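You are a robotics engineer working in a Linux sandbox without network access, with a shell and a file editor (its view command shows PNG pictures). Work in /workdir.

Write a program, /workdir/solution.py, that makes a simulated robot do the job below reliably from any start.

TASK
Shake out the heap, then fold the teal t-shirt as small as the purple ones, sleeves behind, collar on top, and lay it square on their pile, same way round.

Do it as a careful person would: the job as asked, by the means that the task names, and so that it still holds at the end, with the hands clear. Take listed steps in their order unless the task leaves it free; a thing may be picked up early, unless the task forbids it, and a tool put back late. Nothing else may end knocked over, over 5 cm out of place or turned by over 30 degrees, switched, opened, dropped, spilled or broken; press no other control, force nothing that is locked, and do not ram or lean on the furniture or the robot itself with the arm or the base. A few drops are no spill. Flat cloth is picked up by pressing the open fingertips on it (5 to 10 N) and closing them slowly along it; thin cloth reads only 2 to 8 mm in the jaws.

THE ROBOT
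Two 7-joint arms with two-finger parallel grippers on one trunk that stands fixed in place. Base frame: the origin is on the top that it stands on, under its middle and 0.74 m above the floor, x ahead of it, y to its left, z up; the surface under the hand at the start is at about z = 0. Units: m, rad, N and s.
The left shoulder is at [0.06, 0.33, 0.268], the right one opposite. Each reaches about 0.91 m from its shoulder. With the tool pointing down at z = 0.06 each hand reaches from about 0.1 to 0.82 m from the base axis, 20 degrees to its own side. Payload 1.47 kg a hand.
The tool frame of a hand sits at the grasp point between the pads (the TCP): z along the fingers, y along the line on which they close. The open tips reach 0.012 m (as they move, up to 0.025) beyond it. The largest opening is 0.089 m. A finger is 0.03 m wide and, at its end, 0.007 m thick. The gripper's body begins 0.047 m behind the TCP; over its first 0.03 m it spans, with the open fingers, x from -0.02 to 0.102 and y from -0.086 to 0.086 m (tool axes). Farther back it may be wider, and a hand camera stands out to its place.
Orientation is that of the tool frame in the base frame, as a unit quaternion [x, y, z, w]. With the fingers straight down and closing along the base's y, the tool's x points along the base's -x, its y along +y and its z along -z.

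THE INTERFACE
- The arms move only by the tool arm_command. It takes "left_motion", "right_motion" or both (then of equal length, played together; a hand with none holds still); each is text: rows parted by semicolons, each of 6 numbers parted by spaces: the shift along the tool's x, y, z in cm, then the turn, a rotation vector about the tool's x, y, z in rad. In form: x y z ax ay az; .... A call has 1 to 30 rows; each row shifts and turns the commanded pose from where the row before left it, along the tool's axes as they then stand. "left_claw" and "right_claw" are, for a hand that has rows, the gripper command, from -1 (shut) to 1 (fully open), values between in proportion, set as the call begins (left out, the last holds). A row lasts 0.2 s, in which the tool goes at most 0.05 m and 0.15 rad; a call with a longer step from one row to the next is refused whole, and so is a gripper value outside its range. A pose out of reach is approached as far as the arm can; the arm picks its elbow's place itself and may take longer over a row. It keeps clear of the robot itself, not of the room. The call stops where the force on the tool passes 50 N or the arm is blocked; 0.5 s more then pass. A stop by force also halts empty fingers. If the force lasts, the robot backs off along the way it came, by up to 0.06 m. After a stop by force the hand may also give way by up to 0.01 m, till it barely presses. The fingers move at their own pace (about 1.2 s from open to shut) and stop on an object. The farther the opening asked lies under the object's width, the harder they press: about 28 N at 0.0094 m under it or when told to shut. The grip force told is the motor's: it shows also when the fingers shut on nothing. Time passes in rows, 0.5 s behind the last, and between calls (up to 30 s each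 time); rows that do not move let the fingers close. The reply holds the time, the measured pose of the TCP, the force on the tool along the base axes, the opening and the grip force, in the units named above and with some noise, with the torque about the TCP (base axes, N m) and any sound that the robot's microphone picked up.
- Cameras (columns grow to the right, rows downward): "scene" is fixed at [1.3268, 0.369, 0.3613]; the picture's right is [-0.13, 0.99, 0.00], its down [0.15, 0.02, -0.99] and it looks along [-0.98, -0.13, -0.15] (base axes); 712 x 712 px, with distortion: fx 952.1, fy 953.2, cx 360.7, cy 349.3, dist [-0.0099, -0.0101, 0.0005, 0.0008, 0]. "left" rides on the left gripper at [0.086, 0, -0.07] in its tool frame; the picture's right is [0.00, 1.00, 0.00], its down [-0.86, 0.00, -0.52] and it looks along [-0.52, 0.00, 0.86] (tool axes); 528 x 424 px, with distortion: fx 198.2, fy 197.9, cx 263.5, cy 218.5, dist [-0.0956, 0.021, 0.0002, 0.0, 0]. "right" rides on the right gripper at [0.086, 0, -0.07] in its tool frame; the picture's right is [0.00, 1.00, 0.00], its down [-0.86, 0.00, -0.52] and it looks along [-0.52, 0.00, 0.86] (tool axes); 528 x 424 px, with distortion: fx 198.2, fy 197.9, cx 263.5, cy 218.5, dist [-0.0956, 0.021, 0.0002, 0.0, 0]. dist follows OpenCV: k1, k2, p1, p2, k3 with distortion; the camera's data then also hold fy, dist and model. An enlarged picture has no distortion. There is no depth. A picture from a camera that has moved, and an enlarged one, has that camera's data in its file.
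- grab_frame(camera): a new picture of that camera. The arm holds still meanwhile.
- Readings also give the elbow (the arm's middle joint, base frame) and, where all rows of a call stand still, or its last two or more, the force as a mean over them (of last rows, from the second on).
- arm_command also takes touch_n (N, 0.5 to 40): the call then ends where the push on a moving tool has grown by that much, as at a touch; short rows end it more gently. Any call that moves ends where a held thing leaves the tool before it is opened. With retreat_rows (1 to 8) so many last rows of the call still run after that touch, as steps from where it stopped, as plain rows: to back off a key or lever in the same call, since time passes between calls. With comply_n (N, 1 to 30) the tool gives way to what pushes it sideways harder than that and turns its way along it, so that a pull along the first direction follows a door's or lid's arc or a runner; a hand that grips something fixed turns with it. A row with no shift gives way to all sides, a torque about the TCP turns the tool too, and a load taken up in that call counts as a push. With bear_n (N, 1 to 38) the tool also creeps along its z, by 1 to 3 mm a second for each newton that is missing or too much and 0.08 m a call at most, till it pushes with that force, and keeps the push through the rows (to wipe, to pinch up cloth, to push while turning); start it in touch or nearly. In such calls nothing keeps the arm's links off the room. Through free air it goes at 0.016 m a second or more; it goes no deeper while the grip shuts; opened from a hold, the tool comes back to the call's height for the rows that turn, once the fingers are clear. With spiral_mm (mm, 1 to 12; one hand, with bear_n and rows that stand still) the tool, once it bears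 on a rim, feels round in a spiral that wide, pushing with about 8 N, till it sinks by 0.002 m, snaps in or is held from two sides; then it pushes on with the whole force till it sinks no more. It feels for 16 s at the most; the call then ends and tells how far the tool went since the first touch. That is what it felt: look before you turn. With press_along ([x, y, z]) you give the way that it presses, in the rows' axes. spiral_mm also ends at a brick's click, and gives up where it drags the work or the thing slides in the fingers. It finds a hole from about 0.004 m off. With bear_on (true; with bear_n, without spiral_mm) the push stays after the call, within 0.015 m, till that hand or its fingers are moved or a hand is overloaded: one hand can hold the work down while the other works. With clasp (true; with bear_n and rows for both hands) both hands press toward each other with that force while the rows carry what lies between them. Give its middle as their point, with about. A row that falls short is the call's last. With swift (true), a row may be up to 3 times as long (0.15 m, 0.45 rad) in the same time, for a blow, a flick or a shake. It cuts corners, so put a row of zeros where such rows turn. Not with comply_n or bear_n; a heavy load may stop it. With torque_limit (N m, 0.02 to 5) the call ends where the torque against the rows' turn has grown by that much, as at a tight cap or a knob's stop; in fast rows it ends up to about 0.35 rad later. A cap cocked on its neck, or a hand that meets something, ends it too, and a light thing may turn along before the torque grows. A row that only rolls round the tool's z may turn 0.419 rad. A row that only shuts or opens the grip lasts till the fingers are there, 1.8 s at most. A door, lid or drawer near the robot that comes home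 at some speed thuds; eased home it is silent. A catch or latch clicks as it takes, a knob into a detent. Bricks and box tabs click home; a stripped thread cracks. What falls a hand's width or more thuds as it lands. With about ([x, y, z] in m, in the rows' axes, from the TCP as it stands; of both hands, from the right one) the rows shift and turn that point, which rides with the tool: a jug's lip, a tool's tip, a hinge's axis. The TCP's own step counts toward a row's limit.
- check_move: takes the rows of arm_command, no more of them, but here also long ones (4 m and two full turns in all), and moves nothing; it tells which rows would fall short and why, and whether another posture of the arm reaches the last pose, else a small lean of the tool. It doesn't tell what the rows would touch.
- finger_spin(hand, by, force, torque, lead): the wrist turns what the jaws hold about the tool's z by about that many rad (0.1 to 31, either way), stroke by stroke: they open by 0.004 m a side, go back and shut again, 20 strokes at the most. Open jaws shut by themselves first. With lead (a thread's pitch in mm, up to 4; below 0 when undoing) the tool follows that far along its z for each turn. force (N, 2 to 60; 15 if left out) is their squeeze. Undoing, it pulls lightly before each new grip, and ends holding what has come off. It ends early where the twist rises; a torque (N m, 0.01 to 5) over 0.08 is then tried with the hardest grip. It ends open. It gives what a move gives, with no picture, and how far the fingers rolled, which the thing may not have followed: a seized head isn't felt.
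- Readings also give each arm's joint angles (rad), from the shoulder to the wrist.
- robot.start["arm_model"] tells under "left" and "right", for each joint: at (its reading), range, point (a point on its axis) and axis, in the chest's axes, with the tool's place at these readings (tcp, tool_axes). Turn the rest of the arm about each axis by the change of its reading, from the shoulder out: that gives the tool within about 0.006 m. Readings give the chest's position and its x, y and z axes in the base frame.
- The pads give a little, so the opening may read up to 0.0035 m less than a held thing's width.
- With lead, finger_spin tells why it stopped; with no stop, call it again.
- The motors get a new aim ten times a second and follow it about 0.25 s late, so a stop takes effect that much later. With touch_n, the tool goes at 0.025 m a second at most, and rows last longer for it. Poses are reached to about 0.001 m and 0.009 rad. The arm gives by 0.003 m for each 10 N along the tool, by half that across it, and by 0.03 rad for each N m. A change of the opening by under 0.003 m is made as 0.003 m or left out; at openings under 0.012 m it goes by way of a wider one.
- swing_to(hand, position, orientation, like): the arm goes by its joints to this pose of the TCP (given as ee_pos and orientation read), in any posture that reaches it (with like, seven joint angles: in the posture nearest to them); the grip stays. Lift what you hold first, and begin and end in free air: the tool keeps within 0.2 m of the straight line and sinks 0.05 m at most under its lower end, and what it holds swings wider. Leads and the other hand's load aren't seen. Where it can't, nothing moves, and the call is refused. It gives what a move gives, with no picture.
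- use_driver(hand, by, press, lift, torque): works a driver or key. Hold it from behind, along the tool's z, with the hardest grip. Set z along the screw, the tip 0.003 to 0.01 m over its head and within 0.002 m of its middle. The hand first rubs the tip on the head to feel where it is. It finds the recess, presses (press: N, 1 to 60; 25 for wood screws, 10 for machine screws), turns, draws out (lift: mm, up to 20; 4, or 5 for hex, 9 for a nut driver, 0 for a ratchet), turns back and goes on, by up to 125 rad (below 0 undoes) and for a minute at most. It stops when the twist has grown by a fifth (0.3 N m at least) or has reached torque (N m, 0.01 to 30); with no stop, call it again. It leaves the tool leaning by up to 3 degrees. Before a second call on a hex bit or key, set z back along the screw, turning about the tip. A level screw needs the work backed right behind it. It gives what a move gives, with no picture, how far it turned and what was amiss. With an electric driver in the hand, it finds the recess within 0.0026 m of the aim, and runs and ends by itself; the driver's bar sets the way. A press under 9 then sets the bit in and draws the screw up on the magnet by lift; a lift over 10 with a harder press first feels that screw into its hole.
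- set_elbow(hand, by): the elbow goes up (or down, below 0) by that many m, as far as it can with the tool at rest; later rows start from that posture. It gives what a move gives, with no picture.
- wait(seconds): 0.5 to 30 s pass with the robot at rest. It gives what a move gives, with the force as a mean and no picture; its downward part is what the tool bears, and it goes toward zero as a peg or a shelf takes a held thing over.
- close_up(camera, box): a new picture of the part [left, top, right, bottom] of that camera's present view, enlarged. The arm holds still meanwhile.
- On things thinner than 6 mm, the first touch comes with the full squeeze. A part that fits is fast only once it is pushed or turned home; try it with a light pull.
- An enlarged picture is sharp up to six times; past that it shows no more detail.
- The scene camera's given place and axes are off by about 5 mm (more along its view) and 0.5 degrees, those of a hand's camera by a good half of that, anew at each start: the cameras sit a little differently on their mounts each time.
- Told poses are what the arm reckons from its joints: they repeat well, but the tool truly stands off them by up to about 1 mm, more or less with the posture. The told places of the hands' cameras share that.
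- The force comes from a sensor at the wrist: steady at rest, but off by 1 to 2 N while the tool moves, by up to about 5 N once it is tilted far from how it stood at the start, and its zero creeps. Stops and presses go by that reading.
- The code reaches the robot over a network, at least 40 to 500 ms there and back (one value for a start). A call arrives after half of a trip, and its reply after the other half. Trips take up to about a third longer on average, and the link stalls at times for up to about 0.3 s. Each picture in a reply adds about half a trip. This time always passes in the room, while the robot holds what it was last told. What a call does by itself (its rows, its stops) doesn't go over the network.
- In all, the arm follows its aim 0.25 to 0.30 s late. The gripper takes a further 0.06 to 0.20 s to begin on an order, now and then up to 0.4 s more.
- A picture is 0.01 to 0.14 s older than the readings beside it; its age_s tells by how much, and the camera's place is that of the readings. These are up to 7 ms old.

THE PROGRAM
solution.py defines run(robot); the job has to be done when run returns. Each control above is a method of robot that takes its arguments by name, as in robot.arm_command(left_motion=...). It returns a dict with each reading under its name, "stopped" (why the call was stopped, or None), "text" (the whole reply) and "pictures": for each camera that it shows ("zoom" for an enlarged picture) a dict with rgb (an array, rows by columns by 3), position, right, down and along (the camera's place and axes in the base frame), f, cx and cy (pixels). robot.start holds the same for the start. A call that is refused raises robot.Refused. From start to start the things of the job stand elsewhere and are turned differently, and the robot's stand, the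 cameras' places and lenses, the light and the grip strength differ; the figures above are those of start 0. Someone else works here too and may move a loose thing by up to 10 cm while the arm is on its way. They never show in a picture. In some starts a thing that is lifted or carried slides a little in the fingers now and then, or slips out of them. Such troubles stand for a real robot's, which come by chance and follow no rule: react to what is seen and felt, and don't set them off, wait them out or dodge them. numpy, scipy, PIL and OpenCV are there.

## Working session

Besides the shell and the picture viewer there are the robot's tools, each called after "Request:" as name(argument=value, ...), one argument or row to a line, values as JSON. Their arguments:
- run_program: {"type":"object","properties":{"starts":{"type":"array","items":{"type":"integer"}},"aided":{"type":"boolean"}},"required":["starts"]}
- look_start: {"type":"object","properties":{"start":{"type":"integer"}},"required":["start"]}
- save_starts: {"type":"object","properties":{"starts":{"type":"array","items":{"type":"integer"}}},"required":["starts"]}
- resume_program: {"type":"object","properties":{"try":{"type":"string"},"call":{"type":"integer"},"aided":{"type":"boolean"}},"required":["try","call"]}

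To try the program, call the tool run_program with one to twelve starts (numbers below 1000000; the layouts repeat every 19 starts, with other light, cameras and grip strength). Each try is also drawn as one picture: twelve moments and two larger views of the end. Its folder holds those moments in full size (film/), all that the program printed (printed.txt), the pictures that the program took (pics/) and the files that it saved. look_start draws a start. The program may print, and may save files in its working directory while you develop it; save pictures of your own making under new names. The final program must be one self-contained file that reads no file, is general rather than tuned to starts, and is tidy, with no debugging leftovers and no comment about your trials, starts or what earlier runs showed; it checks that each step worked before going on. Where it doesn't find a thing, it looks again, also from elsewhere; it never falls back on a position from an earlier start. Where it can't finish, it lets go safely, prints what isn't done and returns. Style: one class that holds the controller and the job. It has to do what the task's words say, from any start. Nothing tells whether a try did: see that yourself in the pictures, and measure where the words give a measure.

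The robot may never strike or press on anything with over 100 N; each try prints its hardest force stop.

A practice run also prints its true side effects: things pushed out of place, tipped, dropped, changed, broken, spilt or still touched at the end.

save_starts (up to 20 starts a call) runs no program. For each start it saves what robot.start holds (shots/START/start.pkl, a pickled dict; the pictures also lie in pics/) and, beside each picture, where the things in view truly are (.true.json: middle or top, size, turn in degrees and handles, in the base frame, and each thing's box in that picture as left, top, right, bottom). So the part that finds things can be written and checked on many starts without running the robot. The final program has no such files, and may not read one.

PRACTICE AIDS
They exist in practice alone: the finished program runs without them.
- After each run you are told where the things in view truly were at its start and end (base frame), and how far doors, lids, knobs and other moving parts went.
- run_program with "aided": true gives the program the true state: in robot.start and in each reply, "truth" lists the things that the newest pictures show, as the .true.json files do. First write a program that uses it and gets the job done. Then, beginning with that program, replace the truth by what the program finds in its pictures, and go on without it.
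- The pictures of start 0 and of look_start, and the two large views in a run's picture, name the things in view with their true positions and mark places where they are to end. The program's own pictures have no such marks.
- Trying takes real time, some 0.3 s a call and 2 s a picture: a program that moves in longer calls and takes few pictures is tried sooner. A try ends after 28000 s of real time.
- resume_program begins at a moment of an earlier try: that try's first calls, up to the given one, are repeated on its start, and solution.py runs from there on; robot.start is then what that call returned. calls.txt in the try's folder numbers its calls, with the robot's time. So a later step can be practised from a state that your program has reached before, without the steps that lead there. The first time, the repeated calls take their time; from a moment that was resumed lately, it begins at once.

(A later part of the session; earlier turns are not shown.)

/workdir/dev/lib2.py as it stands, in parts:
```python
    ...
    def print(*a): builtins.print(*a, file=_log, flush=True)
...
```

View /workdir/tmp/a.jpg

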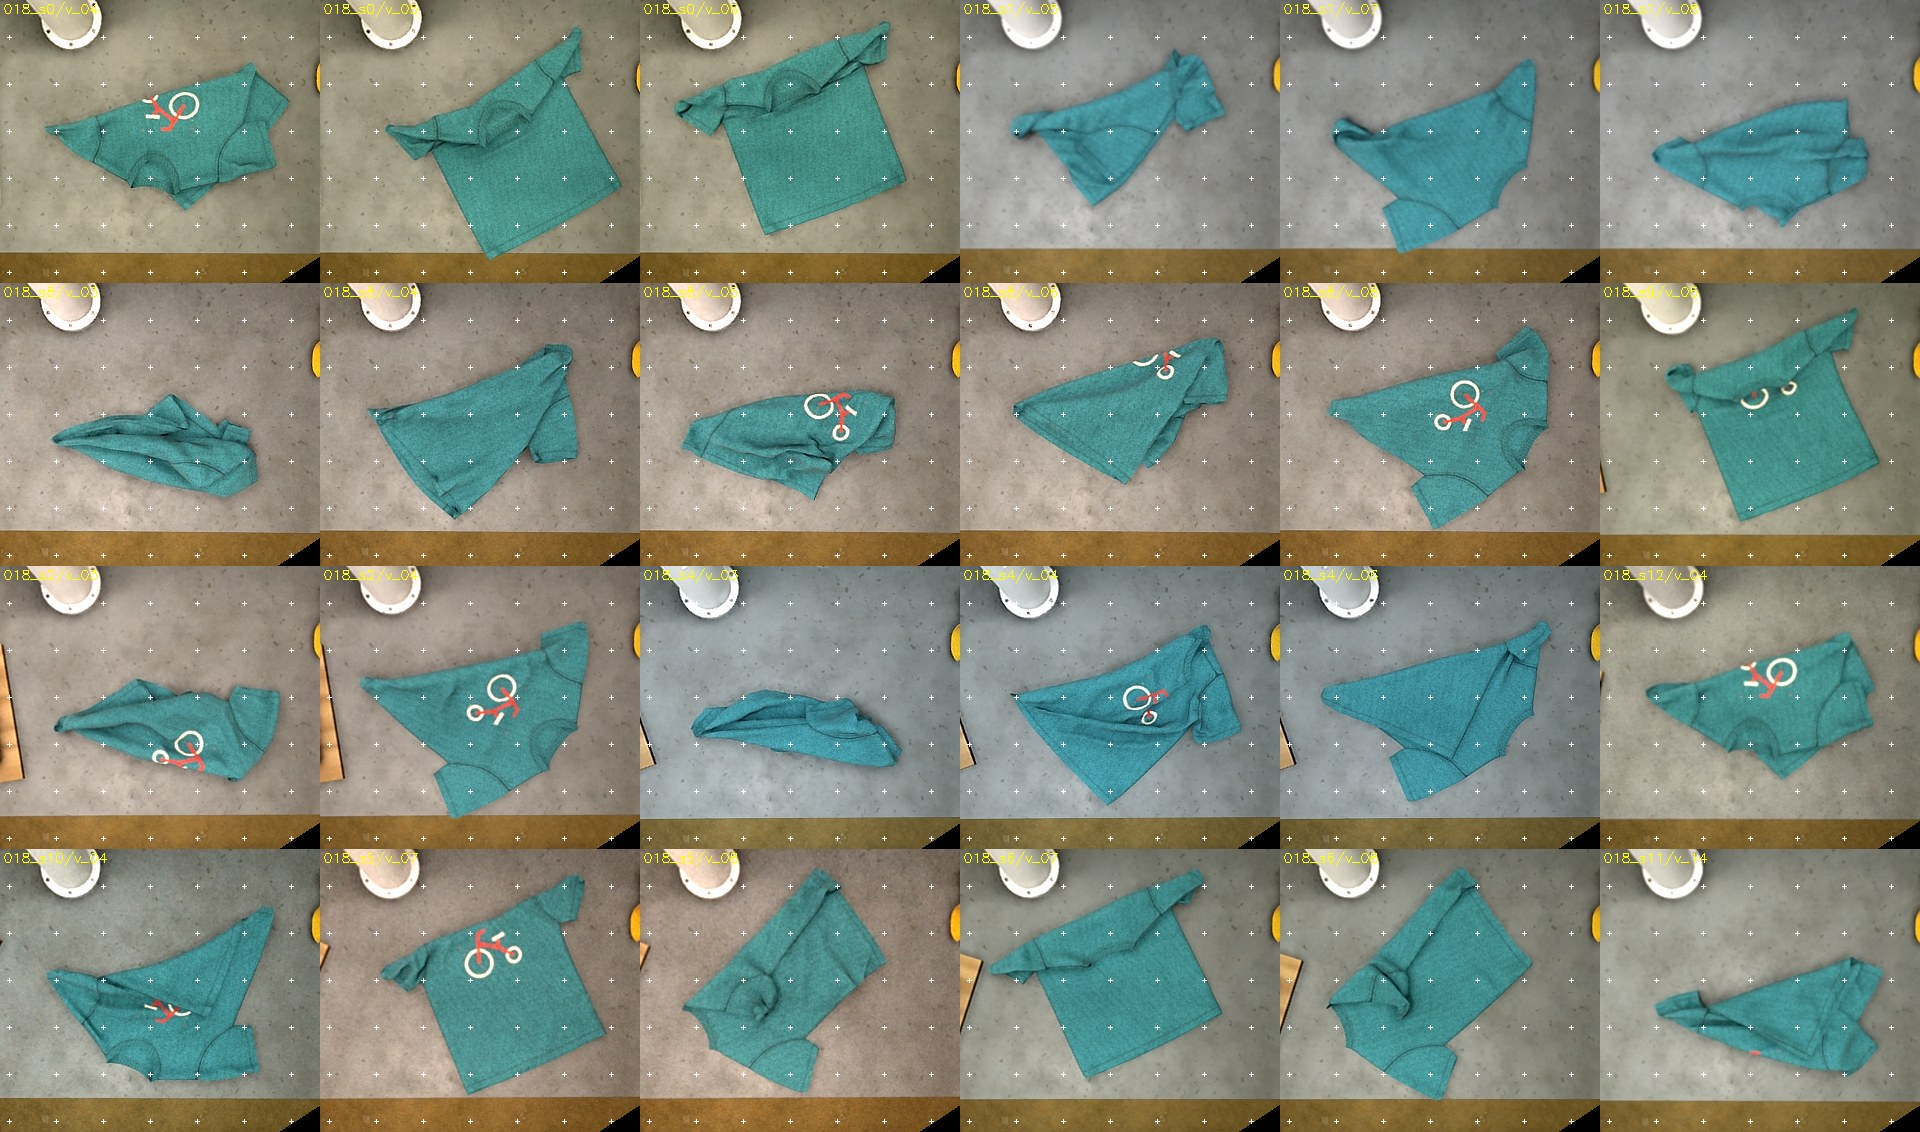

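```bash
cd /workdir; grep 'PIC v_1[0-4]' runs/018_start12/log.txt | cut -c1-220; ls runs/018_start12/film | tail -5; grep -A22 '> lay_on_pile' runs/018_start12/log.txt | tail -16 | cut -c1-150;  python3 -c "
import cv2,glob
a=cv2.imread('runs/018_start12/film.png'); print(a.shape); h=a.shape[0]; cv2.imwrite('tmp/a.jpg',a[int(h*0.5):])"
```

```text
  #130 PIC v_10 left {'own_corners': [[0.109, 0.607, 0.018], [0.194, 0.653, 0.011], [0.374, 0.389, 0.021], [0.364, 0.424, 0.01]], 'neck': [0.411, 0.337, 0.002], 'top_z': 0.045, 'lies_open': 0.55}
  #142 PIC v_11 right {'own_corners': [[0.254, 0.395, 0.014], [0.331, 0.452, 0.012], [0.405, 0.44, 0.012], [0.368, 0.363, 0.013]], 'neck': [0.324, 0.443, 0.016], 'top_z': 0.039, 'lies_open': 0.32}
  #146 PIC v_12 left {'own_corners': [[0.254, 0.395, 0.014], [0.331, 0.452, 0.012], [0.405, 0.44, 0.012], [0.368, 0.363, 0.013]], 'neck': [0.324, 0.443, 0.016], 'top_z': 0.039, 'lies_open': 0.32}
  #160 PIC v_13 right {'own_corners': [[0.234, -0.004, 0.064], [0.264, 0.138, 0.045], [0.343, 0.123, 0.061], [0.322, 0.024, 0.059]], 'neck': [0.267, 0.058, 0.057], 'top_z': 0.094, 'lies_open': 0.32}
  #162 PIC v_14 right {'own_corners': [[0.234, -0.004, 0.064], [0.264, 0.138, 0.045], [0.343, 0.123, 0.061], [0.322, 0.024, 0.059]], 'neck': [0.267, 0.058, 0.057], 'top_z': 0.094, 'lies_open': 0.32}
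07_168s.png
08_199s.png
09_238s.png
10_300s.png
11_346s.png
  #144 t=310.0/1334 swi l p=[0.32  0.5   0.451] F=[ 0.4 -0.1 -0.4] w=0.0252 e=[-0.06  0.27  0.53] q=[-0.5 -0.7 -0.1  2.  -0.   1.6  0. ]
  #145 t=311.8/1335 arm l p=[0.32  0.5   0.451] F=[ 0.3 -0.1 -0.3] w=0.0888 e=[-0.06  0.27  0.53] q=[-0.5 -0.7 -0.1  2.  -0.   1.6  0. ]
  #146 PIC v_12 left {'own_corners': [[0.254, 0.395, 0.014], [0.331, 0.452, 0.012], [0.405, 0.44, 0.012], [0.368, 0.363, 0.013]], 'neck': [0.324, 0.44
> pinch [{1:[(0.392,0.251,0.033 y45 l12@45) (-0.707,0.707)] 0:[(0.495,0.346,0.033 y45 l8@-135) (-0.707,0.707)]} 0.045 0.500] 
  #147 t=315.0/1337 swi l p=[0.505 0.356 0.134] F=[ 0.  -0.1 -0.4] w=0.0888 e=[0.15 0.34 0.55] q=[-0.2  0.1  0.1  2.2  0.1  1.   0.6]
  #148 t=316.9/1339 swi r p=[0.378 0.236 0.133] F=[ 0.2  0.2 -0.1] w=0.0888 e=[ 0.16 -0.16  0.49] q=[ 1.   0.6  0.1  1.6 -0.1  0.8  0.4]
  #149 t=318.6/1345 arm l p=[0.495 0.346 0.034] F=[-0.2  0.1  2. ] w=0.0448 e=[0.2  0.34 0.53] q=[-0.1  0.3  0.   2.3  0.1  0.7  0.6]
  #149 t=318.6/1345 arm r p=[0.393 0.251 0.034] F=[ 0.2 -0.6  2.2] w=0.0452 e=[ 0.18 -0.12  0.44] q=[ 1.   0.8  0.   1.6 -0.1  0.6  0.4]
  #150 t=320.1/1355 arm l p=[0.495 0.346 0.032] F=[-0.1  0.6  5.7] w=0.0452 e=[0.2  0.34 0.53] q=[-0.1  0.3  0.   2.3  0.1  0.7  0.6]
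  #150 t=320.1/1355 arm r p=[0.392 0.253 0.032] F=[-1.1 -1.   5. ] w=0.0456 e=[ 0.18 -0.12  0.44] q=[ 1.   0.8  0.   1.5 -0.1  0.6  0.4]
  #151 t=321.9/1372 arm l p=[0.481 0.361 0.034] F=[ 1.6 -0.9  7.3] w=0.0052 e=[0.18 0.35 0.54] q=[-0.1  0.3  0.   2.3  0.1  0.7  0.6]
  #151 t=321.9/1372 arm r p=[0.38  0.268 0.034] F=[ 2.  -1.4  6.9] w=0.0056 e=[ 0.18 -0.11  0.43] q=[ 1.1  0.8  0.   1.5 -0.2  0.6  0.4]
  #152 t=327.0/1413 arm l p=[0.392 0.101 0.326] F=[-0.1  0.1 -0.5] w=0.0048 e=[0.   0.3  0.56] q=[-0.1 -0.3  0.5  2.1  0.3  1.4  1.7]
  #152 t=327.0/1413 arm r p=[ 0.367 -0.036  0.325] F=[ 0.3 -0.4 -0.2] w=0.0048 e=[ 0.04 -0.37  0.56] q=[ 0.9 -0.3 -0.1  2.1  0.1  1.2 -0.7]
  #153 t=329.6/1430 arm l p=[0.267 0.12  0.261] F=[ 0.1 -0.1 -0.4] w=0.0048 e=[-0.12  0.32  0.5 ] q=[ 0.1 -0.8  0.5  2.5  0.5  1.3  1.7]
  #153 t=329.6/1430 arm r p=[ 0.242 -0.017  0.26 ] F=[ 0.  -0.2  0.1] w=0.0048 e=[-0.01 -0.41  0.55] q=[ 0.9 -0.5  0.1  2.5  0.1  1.  -0.5]
(1000, 1280, 3)
```

View /workdir/tmp/a.jpg

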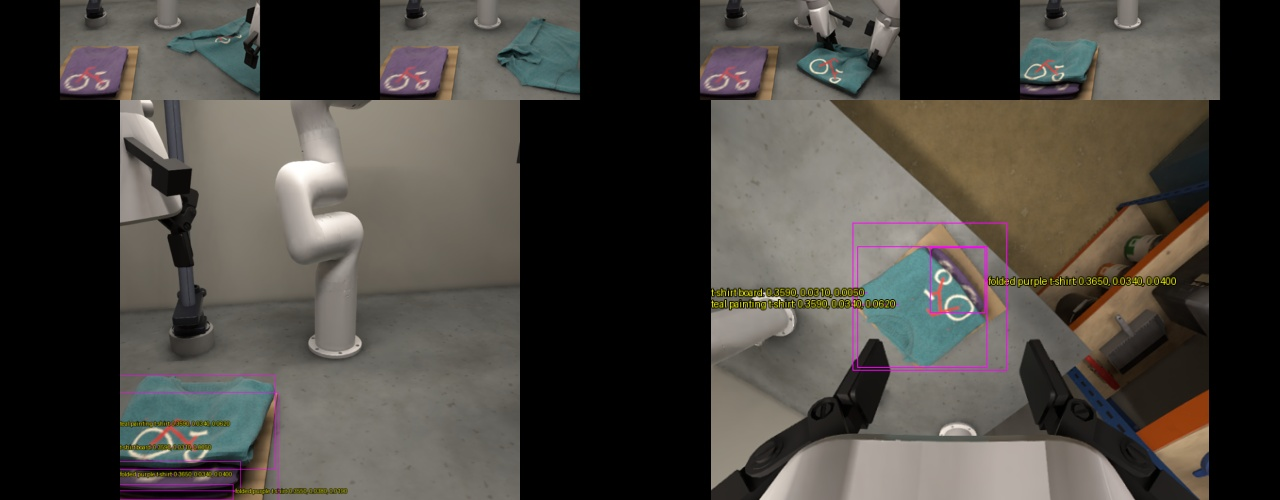

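```bash
cd /workdir/w; wc -l *.py; cat a_head.py b_move.py
```

```text
    85 a_head.py
   145 b_move.py
   219 c_see.py
   730 core.py
   281 d_job.py
   238 ed1.py
    10 ed2.py
     8 ed3.py
     7 ed4.py
     8 ed5.py
    47 fake.py
     1 ids.py
     4 sub.py
    58 tail.py
    15 tfit.py
    16 tout.py
     7 x1.py
     7 x2.py
  1886 total
"""Shakes out a t-shirt, folds it and lays it on the pile of folded ones.

Points on the table are complex numbers x + iy. Points of the shirt are complex too:
the real part runs from the hem to the collar, the imaginary part across.
"""
from collections import namedtuple
from contextlib import suppress

import cv2
import numpy as np
from scipy.ndimage import binary_fill_holes, map_coordinates
from scipy.optimize import minimize
from scipy.spatial.transform import Rotation

# A hand: place, height, the side its camera stands on, and where the fingers lean to (rad).
Pose = namedtuple("Pose", "xy z yaw lean", defaults=(0j,))
# A picture redrawn from straight above, and the mask of one thing in it.
Plan = namedtuple("Plan", "rgb mask seen points")
# The shirt's pattern laid on the table; what lies beyond the crease is turned over.
Fit = namedtuple("Fit", "origin axis normal offset score")
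# A place on the shirt's edge, the way into the cloth, and the way along the cloth to the other hand.
Grip = namedtuple("Grip", "xy inward toward", defaults=(None,))

MAIN, AID = 0, 1                    # the arm on the side of the free table, and the other one
BASE = (0.06 + 0.33j, 0.06 - 0.33j)
SHOULDER_Z, WRIST, ARM = 0.268, 0.247, 0.635
MAX_OPENING = 0.089
PINCH = 0.036                       # opening with which an edge is taken
EMPTY = 0.0007                      # shut fingers that read less hold nothing
TOUCH_Z = 0.033                     # the fingertips are just clear of flat cloth
FAR = 0.85                          # farthest pinch from an arm's base

PARK = Pose(0.4 - 0.1j, 0.35, 0.6)
PILE_Z = 0.051
WIDTH = 0.186
MAX_STEPS = 9

CELL, CORNER, CELLS = 0.002, -0.3 - 0.6j, (560, 850)

HALF = np.array([0, 0.158j, 0.25 + 0.158j, 0.222 + 0.195j, 0.31 + 0.246j, 0.365 + 0.16j, 0.43 + 0.053j,
                 0.414 + 0.03j, 0.41])
PATTERN = np.r_[HALF, HALF[-2:0:-1].conj()]
OUTLINE = np.concatenate([np.linspace(a, b, int(abs(b - a) / 0.015) + 1, endpoint=False)
                          for a, b in zip(PATTERN, np.roll(PATTERN, -1))])
MIDDLE = 0.215
HEM, _, CUFF, TIP, SEAM, NECK = HALF[1:7]
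PRINT = 0.24


def cis(angle):
    return np.exp(1j * angle)


def deg(angle):
    return np.radians(angle)


def unit(z):
    return z / max(abs(z), 1e-9)


def along(z, direction):
    return (z * np.conj(direction)).real


def on_side(point, side):
    return complex(point.real, side * point.imag)


def wrap(angle, period=2 * np.pi):
    return (angle + period / 2) % period - period / 2


class ShirtFolder:
    """The controller of both arms and the job that they do."""

    def __init__(self, robot):
        self.robot, self.reply = robot, robot.start
        self.side = 1               # -1 mirrors the world, so that the free table is always at +y
        self.creases = None
        self.holding = set()
        self.drags, self.dragged_to = 0, None
        self.unrolled = False
        self.edge = 0.55

    # ---------------------------------------------------------------- moving

    def name(self, hand):
        return ("left", "right")[::self.side][hand]

    def read(self, hand, what):
        return self.reply[f"{self.name(hand)}_{what}"]

    def call(self, control, **arguments):
        self.reply = getattr(self.robot, control)(**arguments)
        if self.reply["stopped"]:
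            raise RuntimeError(self.reply["stopped"])

    def tool(self, pose):
        """Position and rotation of the tool in the base frame."""
        tilt = Rotation.from_rotvec([self.side * pose.lean.imag, -pose.lean.real, 0])
        return (np.array([pose.xy.real, self.side * pose.xy.imag, pose.z]),
                tilt * Rotation.from_euler("xz", [np.pi, self.side * pose.yaw]))

    def pose(self, hand):
        """The measured pose; the last joint tells which way round the wrist is wound."""
        x, y, z = self.read(hand, "ee_pos")
        rotation = Rotation.from_quat(self.read(hand, "orientation"))
        fingers = rotation.apply([0, 0, 1])
        lean = unit(complex(fingers[0], self.side * fingers[1])) * np.arccos(np.clip(-fingers[2], -1, 1))
        pose = Pose(complex(x, self.side * y), z, 0.0, lean)
        yaw = self.side * (self.tool(pose)[1].inv() * rotation).as_rotvec()[2] * -1
        wound = self.heading(hand, pose.xy) + (1, -1)[hand] * self.read(hand, "joint angles")[6]
        return pose._replace(yaw=wound + wrap(yaw - wound))

    @staticmethod
    def heading(hand, xy):
        return np.angle(xy - BASE[hand])

    @staticmethod
    def within_reach(hand, pose):
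        """The pose, leaning out or in as much as the arm needs."""
        out, radius = unit(pose.xy - BASE[hand]), abs(pose.xy - BASE[hand])
        leans = pose.lean + out * np.arange(0, 1.4, 0.005) * (1 if radius > 0.4 else -0.4)
        wrists = abs(out * (radius - 0.02) - WRIST * leans * np.sinc(abs(leans) / np.pi))
        fine = (np.hypot(wrists, pose.z + WRIST * np.cos(abs(leans)) - SHOULDER_Z) < ARM) & (wrists > 0.2)
        return pose._replace(lean=leans[np.argmax(fine) if fine.any() else -1])

    def rows(self, hand, poses):
        place, rotation = np.array(self.read(hand, "ee_pos")), Rotation.from_quat(self.read(hand, "orientation"))
        rows = []
        for target, turned in map(self.tool, poses):
            rows.append(np.r_[100 * rotation.inv().apply(target - place), (rotation.inv() * turned).as_rotvec()])
            place, rotation = target, turned
        return ";".join(" ".join(f"{value:.4f}" for value in row) for row in rows)

    def play(self, paths, opening=None, **options):
        """Plays one pose a row, for one hand or both."""
        for first in range(0, len(next(iter(paths.values()))), 30):
            arguments = {f"{self.name(h)}_motion": self.rows(h, path[first:first + 30]) for h, path in paths.items()}
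            if opening is not None:
                arguments.update({f"{self.name(h)}_claw": 2 * opening / MAX_OPENING - 1 for h in paths})
            self.call("arm_command", **arguments, **options)
        if any(self.read(h, "width") < EMPTY for h in self.holding):
            raise RuntimeError("the cloth slipped out of the fingers")

    def move(self, *stations, pace=0.045, opening=None):
        """Moves through stations, each a pose for every hand that moves, by at most pace a row."""
        last = {h: self.pose(h) for h in stations[0]}
        paths = {h: [] for h in last}
        for station in stations:
            for count in range(1, 200):
                parts = {h: [last[h]] + [self.within_reach(h, Pose(*(a + (b - a) * k / count for a, b in zip(last[h], station[h]))))
                                         for k in range(1, count + 1)] for h in last}
                if all(max(np.hypot(abs(b.xy - a.xy), b.z - a.z), np.hypot(b.yaw - a.yaw, abs(b.lean - a.lean)) / 3) <= pace
                       for part in parts.values() for a, b in zip(part, part[1:])):
                    break
            for h in last:
                paths[h] += parts[h][1:]
                last[h] = parts[h][-1]
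        self.play(paths, opening, swift=pace > 0.045)
        for h, goal in last.items():
            if np.hypot(abs(self.pose(h).xy - goal.xy), self.pose(h).z - goal.z) > 0.025:
                raise RuntimeError(f"the {self.name(h)} hand did not get there")

    def swing(self, hand, pose, elbow=0.0):
        """Brings an empty hand to a pose with the arm in a plain posture, the elbow turned outward by elbow."""
        position, rotation = self.tool(self.within_reach(hand, pose))
        heading, sign = self.heading(hand, pose.xy), (1, -1)[hand]
        like = [elbow - sign * heading, -0.5, -elbow, 2.1, 0, 1.3, sign * (pose.yaw - heading)]
        arguments = dict(hand=self.name(hand), position=position.tolist(), orientation=rotation.as_quat().tolist(),
                         like=[float(q) for q in like])
        try:
            self.call("swing_to", **arguments)
        except self.robot.Refused:
            here = self.pose(hand)
            self.move({hand: here._replace(z=here.z + (0.06 if here.z < 0.3 else -0.06))})
            self.call("swing_to", **arguments)

    def pinch_pose(self, hand, xy, inward, spin=0.0):
        """The pose for taking an edge: the jaws are level and close along inward, if the arm can reach so."""
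        heading = self.heading(hand, xy)
        spin += wrap(np.angle(inward) + np.pi / 2 - heading - spin, np.pi)
        lean = self.within_reach(hand, Pose(xy, TOUCH_Z, 0)).lean
        if abs(lean) > 0.15:
            spin = np.clip(wrap(spin, np.pi), -0.5, 0.5)
        camera = cis(heading + spin)
        return Pose(xy + 0.012 * inward * abs(along(inward, camera)), TOUCH_Z, heading + spin,
                    camera * along(lean, camera) / max(np.cos(spin) ** 2, 0.25))

    def pinch(self, spots, opening=PINCH, elbow=0.0):
        """Takes edges, given for each hand as a pose and the way into the cloth.

        The inner finger presses on the cloth and stays put; the outer one comes to it over the table.
        """
        for h, (pose, _) in sorted(spots.items()):
            self.swing(h, pose._replace(xy=pose.xy - 0.1 * pose.lean, z=pose.z + 0.1), elbow * (h == MAIN))
        poses = {h: pose for h, (pose, _) in spots.items()}
        for _ in range(3):
            self.move(poses, pace=0.03, opening=opening)
            self.play({h: [self.pose(h)] * 3 for h in poses}, bear_n=7)
            paths = {}
            for h in poses:
                pose = self.pose(h)
                shift = 1j * cis(pose.yaw) * along(spots[h][1], 1j * cis(pose.yaw)) * opening / 2
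                paths[h] = [pose._replace(xy=pose.xy + k * shift) for k in (0.35, 0.7, 1, 1, 1)]
            self.play(paths, 0, bear_n=7, press_along=[0, 0, 1])
            self.holding |= {h for h in poses if self.read(h, "width") > EMPTY}
            poses = {h: p._replace(xy=p.xy + 0.008 * spots[h][1]) for h, p in poses.items() if h not in self.holding}
            if not poses:
                return
            self.move({h: self.pose(h)._replace(z=p.z + 0.04) for h, p in poses.items()})
            self.move({h: p._replace(z=p.z + 0.04) for h, p in poses.items()}, pace=0.005, opening=opening)
        if self.holding:
            self.release({h: -0.02 * spots[h][1] for h in self.holding})
        raise RuntimeError("the fingers did not catch the cloth")

    def release(self, outward):
        """Lets go; each hand leaves outward, so that its inner finger lays the pinched edge flat."""
        poses = {h: self.pose(h) for h in outward}
        self.holding -= set(outward)
        self.play({h: [pose] for h, pose in poses.items()}, 0.025)
        self.move({h: p._replace(xy=p.xy + outward[h], z=p.z + 0.004) for h, p in poses.items()},
                  {h: p._replace(xy=p.xy + outward[h] - 0.05 * p.lean, z=p.z + 0.09) for h, p in poses.items()})

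    def shake(self):
        poses = {h: self.pose(h) for h in self.holding}
        swings = ((0.05, -0.02), (-0.05, -0.02), (0.05, -0.02), (-0.05, -0.02), (0, 0))
        self.play({h: [p._replace(xy=p.xy + dx, z=p.z + dz) for dx, dz in swings] for h, p in poses.items()}, swift=True)
```

```bash
cd /workdir/w; cat c_see.py
```

```text
    # ---------------------------------------------------------------- seeing

    @staticmethod
    def is_teal(rgb):
        r, g, b = np.moveaxis(cv2.GaussianBlur(rgb, (0, 0), 0.8) + 4.0, -1, 0)
        return (g > 1.25 * r) & (b > 1.15 * r) & (b < 1.3 * g) & (g > 20)

    def plan(self, picture, colour, z):
        """Redraws a picture on the level z and finds the largest thing of a colour."""
        i, j = np.indices(CELLS, np.float32)
        ray = np.stack([CORNER.real + CELL * i, self.side * (CORNER.imag + CELL * j), np.full(CELLS, z)], -1)
        x, y, depth = ((ray - picture["position"]) @ np.array([picture[k] for k in ("right", "down", "along")]).T).T
        x, y = (x / np.maximum(depth, 1e-3)).T, (y / np.maximum(depth, 1e-3)).T
        square = x * x + y * y
        k1, k2 = picture["dist"][:2] if picture.get("dist") is not None else (0, 0)
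        bend = 1 + square * (k1 + square * k2)
        u = picture["cx"] + picture["f"] * x * bend
        v = picture["cy"] + picture.get("fy", picture["f"]) * y * bend
        rows, columns = picture["rgb"].shape[:2]
        seen = (square < 5) & (u >= 0) & (u <= columns - 1) & (v >= 0) & (v <= rows - 1)
        u, v = (np.where(seen, w, -9).astype(np.float32) for w in (u, v))
        rgb = cv2.remap(picture["rgb"], u, v, cv2.INTER_LINEAR)
        mask = cv2.morphologyEx(colour(rgb).astype(np.uint8), cv2.MORPH_OPEN, np.ones((3, 3)))
        count, labels, stats, _ = cv2.connectedComponentsWithStats(
            cv2.morphologyEx(mask, cv2.MORPH_CLOSE, np.ones((7, 7))))
        mask = binary_fill_holes(labels == 1 + np.argmax(stats[1:, 4])) if count > 1 else mask > 0
        return Plan(rgb, mask, seen, CORNER + CELL * (np.argwhere(mask) @ [1, 1j]))

    @staticmethod
    def draw(polygons, corner, cell, shape):
        """The mask that these polygons cover."""
        image = np.zeros(shape, np.uint8)
        for polygon in polygons:
            z = (polygon - corner) / cell * 16
            cv2.fillPoly(image, [np.rint(np.c_[z.imag, z.real]).astype(np.int32)], 1, shift=4)
        return image > 0

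    @staticmethod
    def layers(fit):
        """The outlines of the part before the crease and of the part turned over."""
        beyond = along(OUTLINE - MIDDLE, fit.normal) - fit.offset
        over = np.maximum(beyond, 0)
        parts = [OUTLINE - over * fit.normal, OUTLINE - (beyond + over) * fit.normal]
        return [fit.origin + fit.axis * part for part in parts[:1 + (over.max() > 0)]]

    def refine(self, plan, fit):
        """Shifts and turns the pattern, and its crease, till it covers the shirt best."""
        low = np.maximum(np.argwhere(plan.mask).min(0) - 30, 0)
        high = np.argwhere(plan.mask).max(0) + 30
        mask = plan.mask[low[0]:high[0], low[1]:high[1]]
        corner, middle = CORNER + CELL * complex(*low), fit.origin + fit.axis * MIDDLE

        def varied(step):
            x, y, turn, swivel, shift = step
            axis = fit.axis * cis(0.06 * turn)
            return Fit(middle + 0.012 * complex(x, y) - axis * MIDDLE, axis, fit.normal * cis(0.06 * swivel),
                       fit.offset + 0.012 * shift, 0)

        def miss(step):
            drawn = self.draw(self.layers(varied(step)), corner, CELL, mask.shape)
            return np.count_nonzero(drawn ^ mask) / np.count_nonzero(drawn | mask)

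        best = minimize(miss, np.zeros(5), method="Nelder-Mead",
                        options=dict(initial_simplex=np.eye(6, 5, -1), xatol=0.05, fatol=1e-3, maxfev=200))
        return varied(best.x)._replace(score=1 - best.fun)

    def fit_outline(self, plan, fit, outline):
        """Shifts and turns the pattern till most of these points of it lie on the shirt's edge."""
        mask = plan.mask.astype(np.uint8)
        distance = CELL * sum(cv2.distanceTransform(m, cv2.DIST_L2, 5) for m in (mask, 1 - mask)) - CELL / 2
        centre = outline.mean()

        def varied(step):
            axis = fit.axis * cis(0.05 * step[2])
            return fit._replace(origin=fit.origin + (fit.axis - axis) * centre + 0.01 * complex(*step[:2]), axis=axis)

        def misses(step):
            cells = (varied(step).origin + varied(step).axis * outline - CORNER) / CELL
            return map_coordinates(distance, [cells.real, cells.imag], order=1, mode="nearest")

        best = np.zeros(3)
        for scale in (0.03, 0.012, 0.005):
            best = minimize(lambda step: np.log1p((misses(step) / scale) ** 2).sum(), best, method="Nelder-Mead",
                            options=dict(initial_simplex=best + np.eye(4, 3, -1), xatol=0.02, fatol=0.01)).x
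        return varied(best)._replace(score=np.mean(misses(best) < 0.012))

    def fit_creased(self, plan):
        """Where the pattern, folded once along a long side of the shirt's outline, covers it best."""
        cell, corner, shape = 0.008, -0.52 - 0.32j, (70, 80)
        grid = corner + cell * (np.moveaxis(np.indices(shape), 0, -1) @ [1, 1j])
        if self.creases is None:
            fits, masks = [], []
            for normal in cis(deg(np.arange(0, 360, 6))):
                for offset in np.arange(0, along(OUTLINE - MIDDLE, normal).max(), 0.02):
                    fit = Fit(-offset - MIDDLE / normal, 1 / normal, normal, offset, 0)
                    centre = grid[self.draw(self.layers(fit), corner, cell, shape)].mean()
                    fits.append(fit._replace(origin=fit.origin - 1j * centre.imag))
                    masks.append(self.draw(self.layers(fits[-1]), corner, cell, shape).ravel())
            self.creases = fits, np.array(masks, np.float32)
        fits, masks = self.creases
        hull = cv2.convexHull(np.c_[plan.points.real, plan.points.imag].astype(np.float32))
        hull = cv2.approxPolyDP(hull, 0.015, True)[:, 0] @ [1, 1j]
        centre, found = plan.points.mean(), []
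        for a, b in zip(hull, np.roll(hull, 1)):
            if abs(b - a) < 0.12:
                continue
            outward = unit(b - a) * 1j * np.sign(along(a - centre, (b - a) * 1j))
            foot = centre + outward * (along(a - centre, outward) - 0.006)
            mask = self.lookup(plan.mask, foot + outward * grid).ravel().astype(np.float32)
            both = masks @ mask
            scores = both / (masks.sum(1) + mask.sum() - both)
            for k in np.argsort(-scores)[:2]:
                found.append(fits[k]._replace(origin=foot + outward * fits[k].origin, axis=outward * fits[k].axis,
                                              score=scores[k]))
        found = [self.refine(plan, fit) for fit in sorted(found, key=lambda f: -f.score)[:3]]
        return max(found, key=lambda f: f.score, default=Fit(centre, 1, 1, 1, 0))

    @staticmethod
    def lookup(image, points):
        """The cells of a plan at these points."""
        z = (np.asarray(points) - CORNER) / CELL
        return image[np.clip(np.rint(z.real), 0, CELLS[0] - 1).astype(int),
                     np.clip(np.rint(z.imag), 0, CELLS[1] - 1).astype(int)]

    def print_on(self, plan, colour):
        """The points of the picture printed on a shirt."""
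        inner = cv2.erode(plan.mask.astype(np.uint8), np.ones((9, 9))) > 0
        red = plan.rgb[..., 0].astype(float)
        marks = inner & ~colour(plan.rgb) & (red > 1.5 * np.median(red[plan.mask]))
        return CORNER + CELL * (np.argwhere(marks) @ [1, 1j])

    @staticmethod
    def is_purple(rgb):
        r, g, b = np.moveaxis(cv2.GaussianBlur(rgb, (0, 0), 0.8) + 4.0, -1, 0)
        return (r > 1.15 * g) & (b > 1.15 * g) & (b > 0.8 * r)

    def look_from(self, hand, xy, z, colour, level):
        """A plan of the table round xy, taken by this hand from the height z."""
        heading = self.heading(hand, xy)
        self.swing(hand, Pose(xy, z, heading, deg(12) * cis(heading)), 0.3 * (hand == MAIN))
        if self.read(hand, "width") < 0.08:
            self.play({hand: [self.pose(hand)]}, MAX_OPENING)
        picture = self.robot.close_up(camera=self.name(hand), box=[70, 0, 460, 313])["pictures"]["zoom"]
        return self.plan(picture, colour, level)

    def look(self):
        """A plan of the shirt, with the helping arm out of the way."""
        if abs(self.pose(AID).xy - PARK.xy) > 0.02:
            self.swing(AID, PARK)
        plan = self.look_from(MAIN, 0.32 + 0.5j, 0.45, self.is_teal, 0.006)
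        if len(plan.points) < 2000:
            raise RuntimeError("the shirt is not in view")
        return plan

    def find_pile(self):
        """The middle of the pile and the way from its collar to its crease."""
        xy = 0.33 + 0.03j
        for _ in range(2):
            plan = self.look_from(AID, xy, 0.34, self.is_purple, PILE_Z)
            xy, before = plan.points.mean(), xy
            if abs(xy - before) < 0.04:
                break
        middle, size, angle = cv2.minAreaRect(np.c_[plan.points.real, plan.points.imag].astype(np.float32))
        middle, axis = complex(*middle), cis(deg(angle + 90 * (size[1] > size[0])))
        return middle, axis * np.sign(along(self.print_on(plan, self.is_purple).mean() - middle, axis))

    def corner(self, plan, guess, outward, within=0.05):
        """The shirt's outermost point near a guess, or None."""
        points = plan.points[plan.points.real < self.edge - 0.005]
        near = points[abs(points - guess) < within]
        if not len(near):
            return None
        out = along(near, outward)
        tip = near[out > out.max() - 0.003].mean()
        inward = unit(points[abs(points - tip) < 0.04].mean() - tip)
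        return Grip(tip, inward, inward)

    def far_end(self, plan, origin):
        """The corner that lies farthest from origin."""
        end = plan.points[np.argmax(abs(plan.points - origin))]
        return self.corner(plan, end, unit(end - origin), 0.1)

    @staticmethod
    def covered(fit, point):
        """Whether the crease puts another part of the shirt over or under this point of it."""
        beyond = along(point - MIDDLE, fit.normal) - fit.offset
        image = point - 2 * beyond * fit.normal
        outline = np.c_[PATTERN.real, PATTERN.imag].astype(np.float32)
        return abs(beyond) > 0.045 and cv2.pointPolygonTest(outline, (image.real, image.imag), True) > -0.01

    def free_corner(self, plan, fit, point):
        """Where a hem corner or sleeve tip lies, or None if other cloth lies over or under it."""
        outward = unit(on_side(-1 + 1j if point.real < MIDDLE else 0.25 + 1j, np.sign(point.imag)))
        beyond = along(point - MIDDLE, fit.normal) - fit.offset
        if self.covered(fit, point):
            return None
        if abs(beyond) <= 0.045:
            outward = unit(outward - along(outward, fit.normal) * fit.normal)
        elif beyond > 0:
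            outward -= 2 * along(outward, fit.normal) * fit.normal
        return self.corner(plan, fit.origin + fit.axis * (point - 2 * max(beyond, 0) * fit.normal), fit.axis * outward)

    def border(self, plan, start, outward, within=0.3):
        """The shirt's last point on the way outward from start."""
        way = start + outward * np.arange(0, within, CELL / 2)
        covered = way[self.lookup(plan.mask, way)]
        return covered[-1] if len(covered) else start

    def edge_grip(self, plan, fit, point, outward, other=0j):
        """The shirt's edge where the pattern has it at this point, for a hold whose other hand is at other."""
        xy = self.border(plan, fit.origin + fit.axis * (point - 0.06 * outward), fit.axis * outward, 0.1)
        return Grip(xy, -fit.axis * outward, fit.axis * unit(other - point))

    def match(self, plan, fit, point):
        """How well pattern and shirt agree round one point of the pattern."""
        disc = (np.indices((80, 80)).T @ [CELL, CELL * 1j]).ravel() - 40 * CELL * (1 + 1j)
        disc = fit.origin + fit.axis * point + disc[abs(disc) < 0.08]
        drawn, mask = (self.lookup(m, disc) for m in (self.draw(self.layers(fit), CORNER, CELL, CELLS), plan.mask))
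        return np.count_nonzero(drawn & mask) / max(np.count_nonzero(drawn | mask), 1)
```

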